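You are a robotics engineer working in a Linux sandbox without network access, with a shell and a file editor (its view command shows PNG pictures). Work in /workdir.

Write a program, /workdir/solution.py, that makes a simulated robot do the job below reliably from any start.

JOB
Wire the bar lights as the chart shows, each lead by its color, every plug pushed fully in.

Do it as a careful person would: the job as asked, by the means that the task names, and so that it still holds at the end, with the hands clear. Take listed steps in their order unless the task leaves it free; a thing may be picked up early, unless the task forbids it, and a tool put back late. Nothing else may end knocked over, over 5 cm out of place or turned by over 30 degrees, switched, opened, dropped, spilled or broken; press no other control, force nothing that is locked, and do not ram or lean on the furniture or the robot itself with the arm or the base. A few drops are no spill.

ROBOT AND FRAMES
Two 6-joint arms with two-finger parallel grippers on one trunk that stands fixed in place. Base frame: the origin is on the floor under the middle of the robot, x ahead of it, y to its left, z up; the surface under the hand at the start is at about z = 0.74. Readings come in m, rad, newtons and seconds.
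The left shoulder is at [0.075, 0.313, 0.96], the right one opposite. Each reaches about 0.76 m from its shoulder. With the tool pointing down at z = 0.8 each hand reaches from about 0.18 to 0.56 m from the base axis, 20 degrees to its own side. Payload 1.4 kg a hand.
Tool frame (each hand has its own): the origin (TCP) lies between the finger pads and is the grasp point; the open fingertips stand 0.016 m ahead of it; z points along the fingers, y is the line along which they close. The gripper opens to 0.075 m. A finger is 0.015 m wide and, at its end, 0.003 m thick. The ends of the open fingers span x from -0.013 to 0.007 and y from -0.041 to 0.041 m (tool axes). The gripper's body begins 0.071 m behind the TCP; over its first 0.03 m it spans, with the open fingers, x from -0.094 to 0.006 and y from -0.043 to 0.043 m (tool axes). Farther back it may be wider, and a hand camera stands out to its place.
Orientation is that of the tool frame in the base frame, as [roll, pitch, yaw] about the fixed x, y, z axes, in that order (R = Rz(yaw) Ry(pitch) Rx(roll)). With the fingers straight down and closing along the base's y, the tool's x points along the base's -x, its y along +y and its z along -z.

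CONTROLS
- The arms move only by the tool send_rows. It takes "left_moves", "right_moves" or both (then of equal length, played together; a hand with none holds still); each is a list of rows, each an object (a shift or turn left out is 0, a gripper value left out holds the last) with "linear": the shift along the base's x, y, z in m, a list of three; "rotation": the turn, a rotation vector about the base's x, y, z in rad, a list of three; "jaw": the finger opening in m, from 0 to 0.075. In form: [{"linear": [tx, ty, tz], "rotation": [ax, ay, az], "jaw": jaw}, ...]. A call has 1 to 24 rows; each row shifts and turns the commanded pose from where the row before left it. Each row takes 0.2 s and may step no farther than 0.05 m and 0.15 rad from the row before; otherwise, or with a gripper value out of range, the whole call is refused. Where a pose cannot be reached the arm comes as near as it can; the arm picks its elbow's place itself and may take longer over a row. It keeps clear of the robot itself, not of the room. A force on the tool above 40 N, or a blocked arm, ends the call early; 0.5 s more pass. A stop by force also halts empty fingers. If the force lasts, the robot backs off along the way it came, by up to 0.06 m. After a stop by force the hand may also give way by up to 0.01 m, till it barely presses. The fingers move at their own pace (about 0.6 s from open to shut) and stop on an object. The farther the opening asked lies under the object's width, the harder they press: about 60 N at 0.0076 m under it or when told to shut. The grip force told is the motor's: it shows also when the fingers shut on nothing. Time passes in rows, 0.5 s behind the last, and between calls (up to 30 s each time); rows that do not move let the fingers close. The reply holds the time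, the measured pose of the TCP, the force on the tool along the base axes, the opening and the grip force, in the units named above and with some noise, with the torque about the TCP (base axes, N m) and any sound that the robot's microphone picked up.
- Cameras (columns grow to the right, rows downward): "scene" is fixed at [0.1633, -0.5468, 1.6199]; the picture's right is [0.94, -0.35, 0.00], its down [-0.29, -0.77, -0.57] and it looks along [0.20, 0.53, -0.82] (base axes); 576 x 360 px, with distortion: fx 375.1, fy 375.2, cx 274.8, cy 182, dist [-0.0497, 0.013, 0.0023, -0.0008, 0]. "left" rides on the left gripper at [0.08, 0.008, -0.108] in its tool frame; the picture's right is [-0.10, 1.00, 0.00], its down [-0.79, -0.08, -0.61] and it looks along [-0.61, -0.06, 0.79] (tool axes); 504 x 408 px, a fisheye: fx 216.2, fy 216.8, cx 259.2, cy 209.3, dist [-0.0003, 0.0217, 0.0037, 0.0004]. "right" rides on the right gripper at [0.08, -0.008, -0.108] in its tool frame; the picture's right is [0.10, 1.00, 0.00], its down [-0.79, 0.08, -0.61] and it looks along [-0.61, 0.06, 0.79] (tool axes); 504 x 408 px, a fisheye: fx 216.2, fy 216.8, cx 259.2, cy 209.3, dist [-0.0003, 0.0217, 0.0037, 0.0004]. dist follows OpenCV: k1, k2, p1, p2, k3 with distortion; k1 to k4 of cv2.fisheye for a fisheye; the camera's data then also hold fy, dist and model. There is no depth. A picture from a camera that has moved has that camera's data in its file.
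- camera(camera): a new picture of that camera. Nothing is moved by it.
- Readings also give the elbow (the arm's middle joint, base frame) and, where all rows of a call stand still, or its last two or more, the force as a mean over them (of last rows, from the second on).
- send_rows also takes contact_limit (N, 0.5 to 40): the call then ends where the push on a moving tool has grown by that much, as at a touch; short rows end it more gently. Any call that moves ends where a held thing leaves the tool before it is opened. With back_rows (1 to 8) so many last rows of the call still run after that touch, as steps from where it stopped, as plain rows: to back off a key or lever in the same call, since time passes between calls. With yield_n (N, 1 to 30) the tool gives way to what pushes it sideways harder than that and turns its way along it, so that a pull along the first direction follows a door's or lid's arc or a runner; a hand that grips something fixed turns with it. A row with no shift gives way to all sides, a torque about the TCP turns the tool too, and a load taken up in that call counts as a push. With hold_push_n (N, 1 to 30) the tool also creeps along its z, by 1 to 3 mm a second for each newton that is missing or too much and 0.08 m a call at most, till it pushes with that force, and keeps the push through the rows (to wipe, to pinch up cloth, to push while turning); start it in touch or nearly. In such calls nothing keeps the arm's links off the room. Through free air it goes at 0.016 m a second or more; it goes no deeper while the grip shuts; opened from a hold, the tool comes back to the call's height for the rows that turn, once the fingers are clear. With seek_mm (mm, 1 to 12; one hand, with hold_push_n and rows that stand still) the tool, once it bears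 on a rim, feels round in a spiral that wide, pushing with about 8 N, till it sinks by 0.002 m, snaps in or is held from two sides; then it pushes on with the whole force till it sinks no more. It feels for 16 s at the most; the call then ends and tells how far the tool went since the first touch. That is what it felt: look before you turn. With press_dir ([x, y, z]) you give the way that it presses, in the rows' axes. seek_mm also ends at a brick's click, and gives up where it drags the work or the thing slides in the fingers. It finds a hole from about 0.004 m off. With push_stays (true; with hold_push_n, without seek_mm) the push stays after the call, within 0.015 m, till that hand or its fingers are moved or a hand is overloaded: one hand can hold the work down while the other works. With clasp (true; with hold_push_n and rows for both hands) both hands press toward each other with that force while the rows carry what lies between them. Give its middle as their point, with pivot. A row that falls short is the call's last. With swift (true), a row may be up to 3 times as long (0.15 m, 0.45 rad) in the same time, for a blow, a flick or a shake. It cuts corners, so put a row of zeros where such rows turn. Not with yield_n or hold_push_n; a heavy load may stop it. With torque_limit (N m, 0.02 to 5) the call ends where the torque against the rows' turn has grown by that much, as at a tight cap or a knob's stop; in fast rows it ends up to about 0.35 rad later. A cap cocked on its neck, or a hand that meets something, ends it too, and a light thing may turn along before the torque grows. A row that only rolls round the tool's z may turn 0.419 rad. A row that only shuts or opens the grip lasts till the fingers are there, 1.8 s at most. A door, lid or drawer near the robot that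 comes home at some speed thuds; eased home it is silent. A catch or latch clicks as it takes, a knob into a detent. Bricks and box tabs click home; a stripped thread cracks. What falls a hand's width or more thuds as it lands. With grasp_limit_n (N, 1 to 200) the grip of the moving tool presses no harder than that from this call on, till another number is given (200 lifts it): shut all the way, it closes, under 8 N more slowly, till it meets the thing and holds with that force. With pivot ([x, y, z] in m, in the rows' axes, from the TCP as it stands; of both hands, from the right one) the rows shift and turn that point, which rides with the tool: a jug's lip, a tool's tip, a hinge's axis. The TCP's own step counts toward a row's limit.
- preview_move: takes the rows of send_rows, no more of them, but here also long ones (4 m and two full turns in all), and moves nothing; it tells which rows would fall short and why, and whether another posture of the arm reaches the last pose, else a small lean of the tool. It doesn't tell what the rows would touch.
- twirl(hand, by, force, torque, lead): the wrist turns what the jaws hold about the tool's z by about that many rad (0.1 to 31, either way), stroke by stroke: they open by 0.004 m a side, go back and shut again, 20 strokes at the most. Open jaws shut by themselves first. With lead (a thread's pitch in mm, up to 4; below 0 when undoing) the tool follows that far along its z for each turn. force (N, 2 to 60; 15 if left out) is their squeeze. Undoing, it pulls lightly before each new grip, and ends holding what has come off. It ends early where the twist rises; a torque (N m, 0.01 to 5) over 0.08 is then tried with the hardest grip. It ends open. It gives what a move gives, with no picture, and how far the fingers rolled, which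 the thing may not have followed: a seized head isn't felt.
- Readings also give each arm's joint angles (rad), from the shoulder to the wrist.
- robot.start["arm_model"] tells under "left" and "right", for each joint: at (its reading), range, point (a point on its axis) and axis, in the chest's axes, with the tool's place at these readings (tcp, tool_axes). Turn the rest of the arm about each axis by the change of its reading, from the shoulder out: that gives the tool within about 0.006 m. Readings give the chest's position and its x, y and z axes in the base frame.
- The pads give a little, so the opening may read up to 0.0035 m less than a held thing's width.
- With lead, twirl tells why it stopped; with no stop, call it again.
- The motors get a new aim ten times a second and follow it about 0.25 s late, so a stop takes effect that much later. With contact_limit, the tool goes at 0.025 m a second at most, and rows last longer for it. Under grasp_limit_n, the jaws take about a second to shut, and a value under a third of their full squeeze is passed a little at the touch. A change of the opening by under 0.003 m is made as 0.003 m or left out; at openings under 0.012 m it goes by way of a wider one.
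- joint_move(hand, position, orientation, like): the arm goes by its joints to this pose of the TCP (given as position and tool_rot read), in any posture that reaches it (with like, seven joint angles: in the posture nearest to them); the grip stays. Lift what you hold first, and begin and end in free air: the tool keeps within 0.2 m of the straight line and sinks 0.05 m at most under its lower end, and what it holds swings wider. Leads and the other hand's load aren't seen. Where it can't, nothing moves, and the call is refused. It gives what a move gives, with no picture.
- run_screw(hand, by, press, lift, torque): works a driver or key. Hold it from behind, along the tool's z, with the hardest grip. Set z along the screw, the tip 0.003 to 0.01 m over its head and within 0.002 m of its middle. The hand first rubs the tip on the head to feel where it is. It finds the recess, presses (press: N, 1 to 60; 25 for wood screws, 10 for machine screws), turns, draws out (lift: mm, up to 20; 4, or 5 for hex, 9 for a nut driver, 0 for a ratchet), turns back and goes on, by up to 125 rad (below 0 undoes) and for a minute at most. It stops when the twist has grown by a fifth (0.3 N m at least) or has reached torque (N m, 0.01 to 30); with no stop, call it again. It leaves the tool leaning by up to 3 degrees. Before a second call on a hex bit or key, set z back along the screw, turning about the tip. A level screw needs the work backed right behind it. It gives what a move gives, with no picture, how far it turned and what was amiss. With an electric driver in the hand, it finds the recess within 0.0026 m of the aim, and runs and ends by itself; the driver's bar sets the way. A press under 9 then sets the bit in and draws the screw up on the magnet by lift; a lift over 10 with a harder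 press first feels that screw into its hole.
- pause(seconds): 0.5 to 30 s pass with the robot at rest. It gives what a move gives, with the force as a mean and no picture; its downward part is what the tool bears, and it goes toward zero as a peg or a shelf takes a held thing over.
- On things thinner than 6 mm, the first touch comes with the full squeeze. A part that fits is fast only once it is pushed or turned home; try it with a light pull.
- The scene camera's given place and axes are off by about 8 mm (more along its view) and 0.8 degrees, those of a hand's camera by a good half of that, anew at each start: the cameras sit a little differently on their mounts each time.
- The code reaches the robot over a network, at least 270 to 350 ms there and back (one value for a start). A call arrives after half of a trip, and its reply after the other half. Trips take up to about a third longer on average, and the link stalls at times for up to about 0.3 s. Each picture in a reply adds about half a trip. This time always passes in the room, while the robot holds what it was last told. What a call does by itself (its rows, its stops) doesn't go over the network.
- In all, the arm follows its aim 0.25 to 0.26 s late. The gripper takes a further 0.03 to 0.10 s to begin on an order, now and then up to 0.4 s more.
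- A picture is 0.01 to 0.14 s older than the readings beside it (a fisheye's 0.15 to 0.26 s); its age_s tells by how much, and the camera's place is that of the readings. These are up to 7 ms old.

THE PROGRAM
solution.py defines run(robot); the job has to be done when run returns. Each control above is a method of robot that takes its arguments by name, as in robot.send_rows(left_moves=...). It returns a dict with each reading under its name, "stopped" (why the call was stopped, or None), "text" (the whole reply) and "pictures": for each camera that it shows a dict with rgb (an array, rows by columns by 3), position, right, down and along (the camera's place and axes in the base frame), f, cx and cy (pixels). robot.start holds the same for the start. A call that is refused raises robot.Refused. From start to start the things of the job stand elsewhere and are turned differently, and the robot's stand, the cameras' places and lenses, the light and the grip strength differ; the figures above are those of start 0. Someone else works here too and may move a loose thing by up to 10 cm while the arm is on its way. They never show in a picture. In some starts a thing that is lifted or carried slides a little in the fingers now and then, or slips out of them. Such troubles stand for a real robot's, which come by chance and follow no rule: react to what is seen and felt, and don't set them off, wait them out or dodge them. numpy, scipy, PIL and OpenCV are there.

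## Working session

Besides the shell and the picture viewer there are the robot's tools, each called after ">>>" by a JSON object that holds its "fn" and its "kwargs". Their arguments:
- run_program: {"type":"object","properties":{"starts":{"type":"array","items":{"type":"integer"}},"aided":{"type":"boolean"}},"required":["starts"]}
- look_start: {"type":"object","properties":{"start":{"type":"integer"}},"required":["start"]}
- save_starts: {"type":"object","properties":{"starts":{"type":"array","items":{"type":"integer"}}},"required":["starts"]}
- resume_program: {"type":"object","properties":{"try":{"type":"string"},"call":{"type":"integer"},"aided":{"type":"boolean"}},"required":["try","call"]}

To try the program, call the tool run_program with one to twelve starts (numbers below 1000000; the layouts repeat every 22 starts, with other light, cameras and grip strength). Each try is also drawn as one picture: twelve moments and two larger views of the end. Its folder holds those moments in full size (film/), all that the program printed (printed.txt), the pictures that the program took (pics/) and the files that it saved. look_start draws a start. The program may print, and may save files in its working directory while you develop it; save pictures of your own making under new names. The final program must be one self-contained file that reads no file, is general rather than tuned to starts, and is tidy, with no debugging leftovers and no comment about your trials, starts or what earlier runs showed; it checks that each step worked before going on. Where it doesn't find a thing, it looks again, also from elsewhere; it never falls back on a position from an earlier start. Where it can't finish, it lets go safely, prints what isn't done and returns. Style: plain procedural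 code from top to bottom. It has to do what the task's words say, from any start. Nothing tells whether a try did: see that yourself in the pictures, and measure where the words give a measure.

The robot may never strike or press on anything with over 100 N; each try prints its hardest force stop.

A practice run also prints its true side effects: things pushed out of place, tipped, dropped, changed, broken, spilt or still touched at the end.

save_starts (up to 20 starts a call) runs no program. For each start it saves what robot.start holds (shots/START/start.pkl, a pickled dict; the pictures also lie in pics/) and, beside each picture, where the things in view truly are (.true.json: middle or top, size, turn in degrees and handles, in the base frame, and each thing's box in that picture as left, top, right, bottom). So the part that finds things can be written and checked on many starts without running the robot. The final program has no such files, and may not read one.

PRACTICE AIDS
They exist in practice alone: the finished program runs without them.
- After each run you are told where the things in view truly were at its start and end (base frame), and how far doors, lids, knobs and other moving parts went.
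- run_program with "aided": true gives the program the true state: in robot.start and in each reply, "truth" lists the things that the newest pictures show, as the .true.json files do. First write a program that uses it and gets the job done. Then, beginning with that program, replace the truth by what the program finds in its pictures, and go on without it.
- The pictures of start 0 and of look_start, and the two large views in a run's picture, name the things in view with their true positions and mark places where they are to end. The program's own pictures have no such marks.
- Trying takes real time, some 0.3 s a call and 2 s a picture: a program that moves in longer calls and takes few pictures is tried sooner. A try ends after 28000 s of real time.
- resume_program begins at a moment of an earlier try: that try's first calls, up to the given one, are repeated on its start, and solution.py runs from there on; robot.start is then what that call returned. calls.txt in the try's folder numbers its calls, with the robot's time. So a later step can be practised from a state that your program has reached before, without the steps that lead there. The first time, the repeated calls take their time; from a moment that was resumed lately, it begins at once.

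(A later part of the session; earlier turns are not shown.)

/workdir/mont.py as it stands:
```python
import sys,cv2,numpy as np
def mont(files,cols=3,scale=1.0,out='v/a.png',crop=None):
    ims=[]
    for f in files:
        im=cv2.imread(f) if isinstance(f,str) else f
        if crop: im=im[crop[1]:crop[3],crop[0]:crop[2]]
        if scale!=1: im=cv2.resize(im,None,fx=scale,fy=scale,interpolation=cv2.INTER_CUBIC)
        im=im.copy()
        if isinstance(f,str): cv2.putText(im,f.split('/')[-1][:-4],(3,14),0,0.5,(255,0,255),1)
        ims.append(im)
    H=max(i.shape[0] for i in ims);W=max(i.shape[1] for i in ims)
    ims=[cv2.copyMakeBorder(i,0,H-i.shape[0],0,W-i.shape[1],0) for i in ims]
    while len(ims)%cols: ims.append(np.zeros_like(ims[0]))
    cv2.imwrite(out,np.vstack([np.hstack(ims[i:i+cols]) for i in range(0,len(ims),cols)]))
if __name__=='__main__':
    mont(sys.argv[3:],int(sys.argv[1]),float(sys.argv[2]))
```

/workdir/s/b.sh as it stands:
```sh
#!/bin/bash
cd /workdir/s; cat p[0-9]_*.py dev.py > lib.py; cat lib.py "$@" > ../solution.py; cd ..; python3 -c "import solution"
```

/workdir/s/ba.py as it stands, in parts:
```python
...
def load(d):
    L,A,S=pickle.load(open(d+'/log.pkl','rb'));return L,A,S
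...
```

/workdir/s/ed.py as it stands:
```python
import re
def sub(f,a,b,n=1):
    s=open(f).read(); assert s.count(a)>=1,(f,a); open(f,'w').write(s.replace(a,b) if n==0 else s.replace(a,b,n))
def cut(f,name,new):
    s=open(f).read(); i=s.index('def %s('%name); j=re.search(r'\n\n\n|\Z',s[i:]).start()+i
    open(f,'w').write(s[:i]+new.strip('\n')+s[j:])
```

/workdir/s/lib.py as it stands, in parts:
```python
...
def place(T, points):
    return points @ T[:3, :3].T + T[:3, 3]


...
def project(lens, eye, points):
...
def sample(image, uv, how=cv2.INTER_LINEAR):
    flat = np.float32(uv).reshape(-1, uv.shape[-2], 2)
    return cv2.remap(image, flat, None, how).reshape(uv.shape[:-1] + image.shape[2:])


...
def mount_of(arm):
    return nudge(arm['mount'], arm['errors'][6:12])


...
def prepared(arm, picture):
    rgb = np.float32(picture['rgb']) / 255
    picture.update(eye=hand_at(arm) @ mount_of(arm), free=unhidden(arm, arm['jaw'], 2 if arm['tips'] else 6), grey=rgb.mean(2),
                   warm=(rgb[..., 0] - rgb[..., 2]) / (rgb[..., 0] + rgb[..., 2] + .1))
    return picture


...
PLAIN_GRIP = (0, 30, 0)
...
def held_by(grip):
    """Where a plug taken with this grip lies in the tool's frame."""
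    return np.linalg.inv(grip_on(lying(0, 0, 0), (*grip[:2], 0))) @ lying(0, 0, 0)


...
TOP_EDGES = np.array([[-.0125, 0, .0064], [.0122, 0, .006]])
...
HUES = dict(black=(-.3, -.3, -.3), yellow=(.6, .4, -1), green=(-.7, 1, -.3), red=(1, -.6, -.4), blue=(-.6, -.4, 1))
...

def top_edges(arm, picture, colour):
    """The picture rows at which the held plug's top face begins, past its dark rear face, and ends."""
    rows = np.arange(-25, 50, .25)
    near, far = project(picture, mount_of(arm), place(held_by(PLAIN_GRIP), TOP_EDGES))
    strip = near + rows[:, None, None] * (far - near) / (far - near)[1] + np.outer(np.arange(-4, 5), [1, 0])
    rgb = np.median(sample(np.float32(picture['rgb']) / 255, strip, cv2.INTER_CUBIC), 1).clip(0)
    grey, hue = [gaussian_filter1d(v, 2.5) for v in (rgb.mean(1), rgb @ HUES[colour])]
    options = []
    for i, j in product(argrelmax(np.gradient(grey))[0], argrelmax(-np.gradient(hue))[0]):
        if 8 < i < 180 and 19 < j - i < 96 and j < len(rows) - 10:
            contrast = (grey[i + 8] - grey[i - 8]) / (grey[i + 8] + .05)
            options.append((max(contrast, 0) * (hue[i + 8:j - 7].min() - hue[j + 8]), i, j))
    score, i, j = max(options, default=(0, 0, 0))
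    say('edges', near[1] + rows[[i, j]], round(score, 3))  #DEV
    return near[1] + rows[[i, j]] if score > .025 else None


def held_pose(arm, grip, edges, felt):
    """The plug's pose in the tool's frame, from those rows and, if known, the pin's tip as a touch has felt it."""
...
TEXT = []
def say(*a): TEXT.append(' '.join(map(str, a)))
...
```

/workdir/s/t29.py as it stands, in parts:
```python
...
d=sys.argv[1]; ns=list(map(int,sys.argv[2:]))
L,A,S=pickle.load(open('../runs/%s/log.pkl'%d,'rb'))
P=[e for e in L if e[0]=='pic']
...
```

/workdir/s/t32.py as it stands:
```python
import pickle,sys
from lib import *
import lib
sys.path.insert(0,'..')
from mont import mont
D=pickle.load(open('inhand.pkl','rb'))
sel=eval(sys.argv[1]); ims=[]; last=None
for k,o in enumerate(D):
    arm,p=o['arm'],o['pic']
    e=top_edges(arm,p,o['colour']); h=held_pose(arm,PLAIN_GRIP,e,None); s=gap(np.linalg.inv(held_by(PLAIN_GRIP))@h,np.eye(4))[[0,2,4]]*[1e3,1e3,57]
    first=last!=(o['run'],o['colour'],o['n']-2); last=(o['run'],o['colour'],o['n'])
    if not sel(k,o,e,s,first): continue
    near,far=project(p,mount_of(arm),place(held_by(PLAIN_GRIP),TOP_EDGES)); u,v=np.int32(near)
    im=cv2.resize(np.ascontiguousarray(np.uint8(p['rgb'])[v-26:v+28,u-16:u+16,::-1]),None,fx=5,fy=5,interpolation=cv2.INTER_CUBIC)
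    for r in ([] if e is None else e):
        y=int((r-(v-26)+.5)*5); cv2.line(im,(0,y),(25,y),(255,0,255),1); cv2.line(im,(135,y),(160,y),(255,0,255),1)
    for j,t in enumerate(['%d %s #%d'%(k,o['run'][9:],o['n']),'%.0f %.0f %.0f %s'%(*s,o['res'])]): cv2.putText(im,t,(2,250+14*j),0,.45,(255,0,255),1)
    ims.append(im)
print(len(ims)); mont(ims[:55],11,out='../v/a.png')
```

View /workdir/v/a.png

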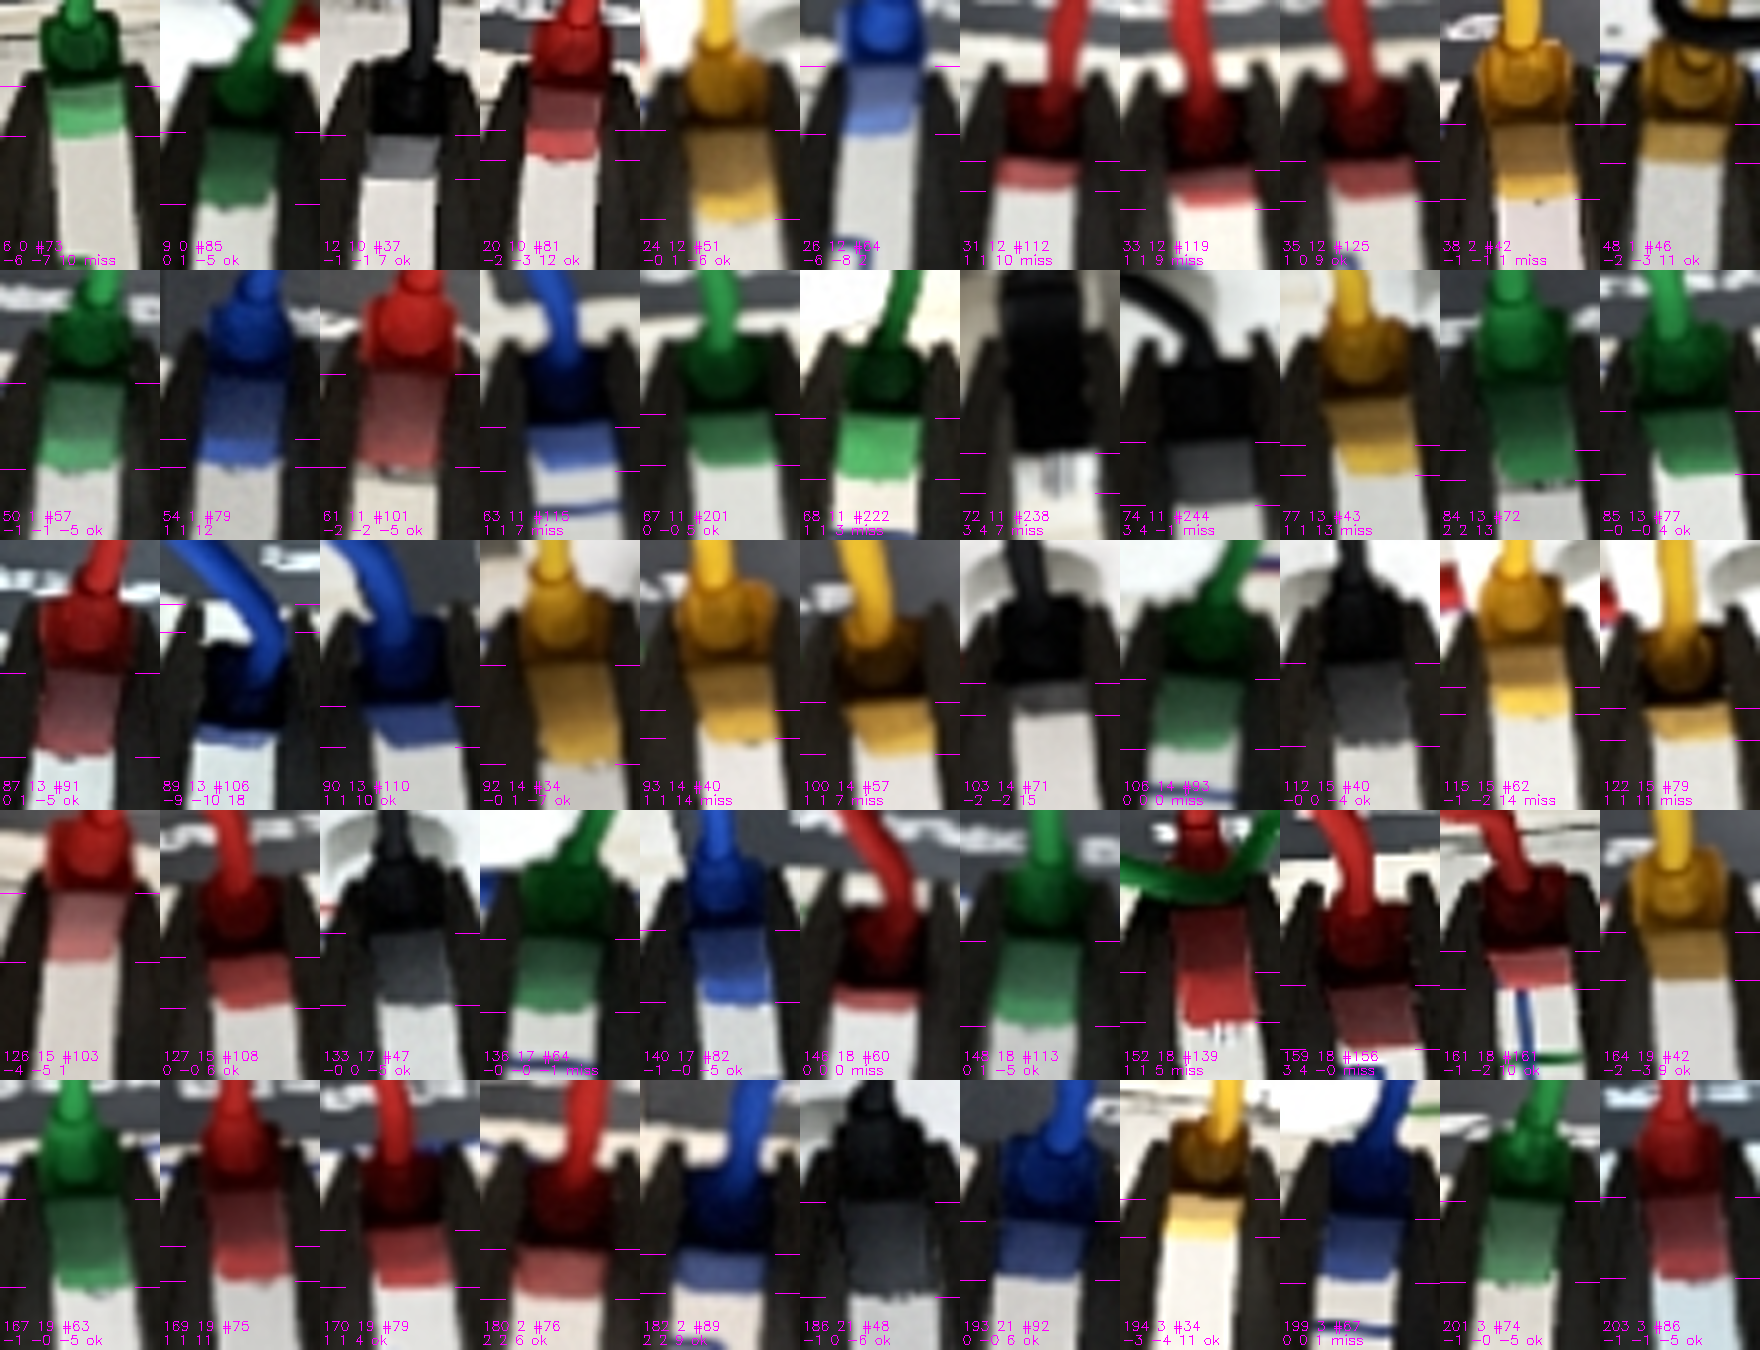

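```bash
cd /workdir/s; cat > t33.py <<'E'
# zoom on a table spot: t33.py RUN:pic:x:y ...
import pickle,sys
from lib import *
sys.path.insert(0,'..')
from mont import mont
ims=[]; cache={}
for a in sys.argv[1:]:
    d,n,x,y=a.split(':')
    if d not in cache: cache[d]=pickle.load(open('../runs/%s/log.pkl'%d,'rb'))
    L,A,S=cache[d]; e=[e for e in L if e[0]=='pic'][int(n)]; arm=A[e[1]]; arm.update(e[3],jaw=float(e[3]['jaw']))
    p=prepared(arm,dict(e[2])); u,v=np.int32(project(p,p['eye'],np.array([float(x)/1e3,float(y)/1e3,.006])))
    im=cv2.copyMakeBorder(np.uint8(p['rgb'])[...,::-1],60,60,60,60,0)[v+10:v+110,u+10:u+110]
    im=cv2.resize(im,None,fx=4,fy=4,interpolation=cv2.INTER_CUBIC); cv2.putText(im,d+' '+n,(3,14),0,.5,(255,0,255),1); ims.append(im)
mont(ims,4,out='../v/a.png')
E
python3 t33.py 032_start18:64:-105:-25 032_start18:65:-105:-25 032_start11:60:-111:-4 032_start11:61:-111:-4 032_start18:58:-100:-25 032_start18:59:-100:-25 032_start13:104:-84:-42 032_start13:105:-84:-42
```

```text
(no output)
```

View /workdir/v/a.png

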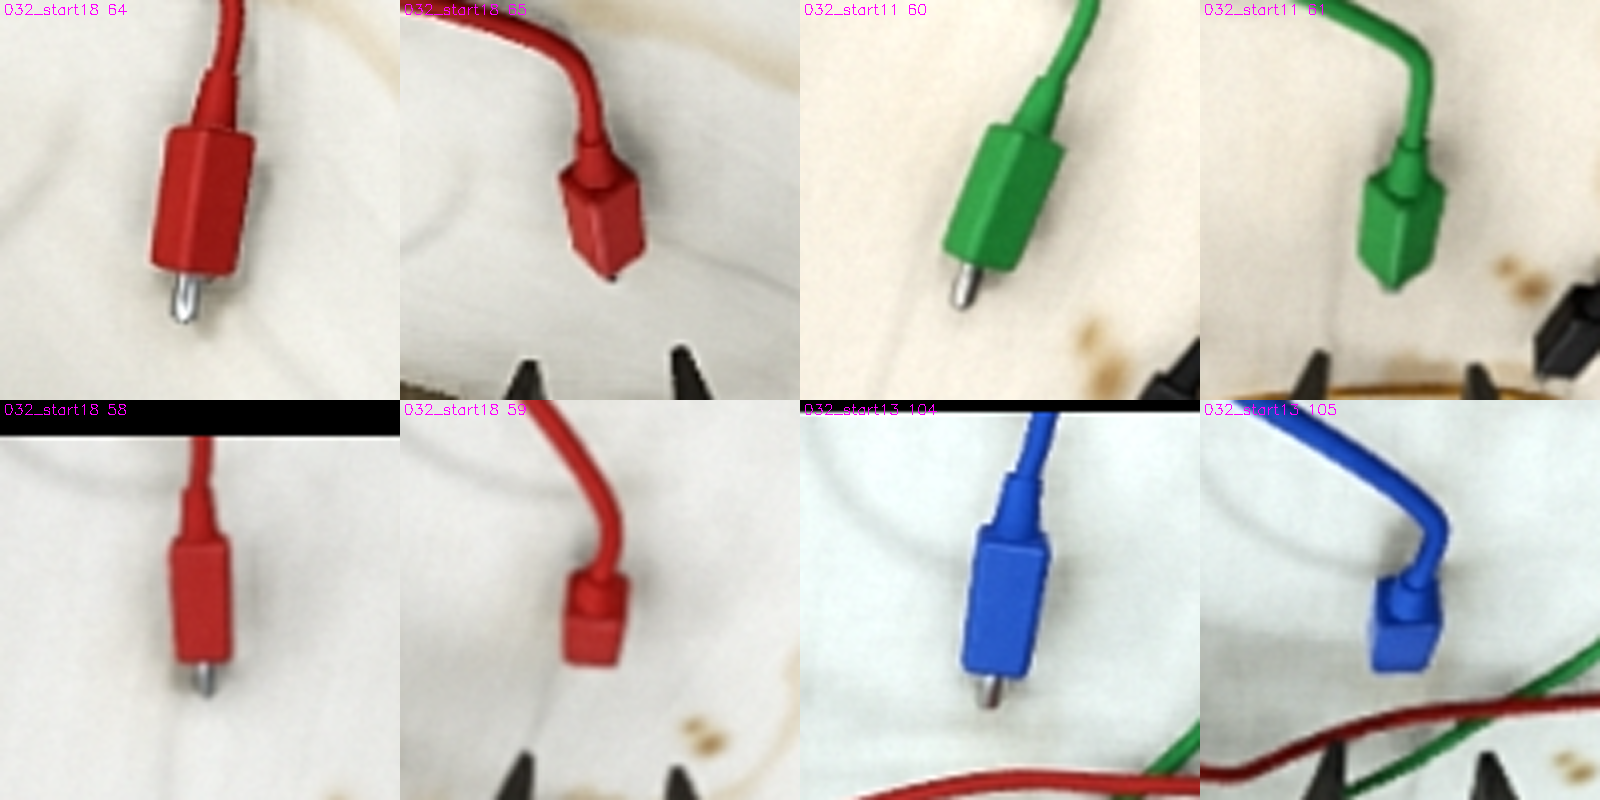

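```bash
cd /workdir/s; cp lib.py old/lib_prev.py; cat > t.py <<'E'
from ed import *
cut('p6_insert.py','top_edges','''def top_edges(arm, picture, colour):
    """The picture rows at which the held plug's top face, which has a pale sheen, begins and ends."""
    rows = np.arange(-25, 50, .25)
    near, far = project(picture, mount_of(arm), place(held_by(PLAIN_GRIP), TOP_EDGES))
    strip = near + rows[:, None, None] * (far - near) / (far - near)[1] + np.outer(np.arange(-4, 5), [1, 0])
    rgb = np.median(sample(np.float32(picture['rgb']) / 255, strip, cv2.INTER_CUBIC), 1).clip(0)
    grey, pale, hue = [gaussian_filter1d(v, 2.2) for v in (rgb.mean(1), rgb.min(1), rgb @ HUES[colour])]
    options = []
    for i, j in product(argrelmax(np.gradient(grey))[0], argrelmax(-np.gradient(hue))[0]):
        if 8 < i < 200 and 10 < j - i < 96 and j < len(rows) - 10:
            sheen = np.log((pale[i + 5] + .05) / (pale[i - 7] + .05))
            fall = hue[j - 6] - hue[j + 8]
            if hue[i + 4:j - 4].min() > hue[j + 8] + .2 * fall:
                options.append((max(sheen, 0) * fall, i, j))
    score, i, j = max(options, default=(0, 0, 0))
    say('edges', near[1] + rows[[i, j]], round(score, 3))  #DEV
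    return near[1] + rows[[i, j]] if score > .03 else None
''')
E
python3 t.py; ./b.sh; cat > t34.py <<'E'
import pickle,sys
sys.path.insert(0,'old')
import lib, lib_prev, numpy as np
D=pickle.load(open('inhand.pkl','rb')); bad=[]; sc=[]
for k,o in enumerate(D):
    a=lib.top_edges(o['arm'],o['pic'],o['colour']); b=lib_prev.top_edges(o['arm'],o['pic'],o['colour'])
    sc.append(float(lib.TEXT[-1].split()[-1]))
    if a is None or b is None or abs(a-b).max()>.6: bad.append(k)
print(bad); print(np.sort(sc)[:14]*100)
open('bad.txt','w').write(str(bad))
E
python3 t34.py; python3 t32.py "lambda k,o,e,s,first: k in eval(open('bad.txt').read())"
```

```text
[8, 20, 54, 73, 77, 78, 79, 84, 89, 93, 94, 95, 96, 97, 98, 99, 115, 116, 117, 118, 119, 120, 121, 146, 147, 153, 154, 155, 156, 157, 158, 169, 207]
[ 9.6 10.8 11.2 12.  12.6 13.7 13.9 14.8 15.5 15.9 16.5 17.  17.4 18.5]
33
```

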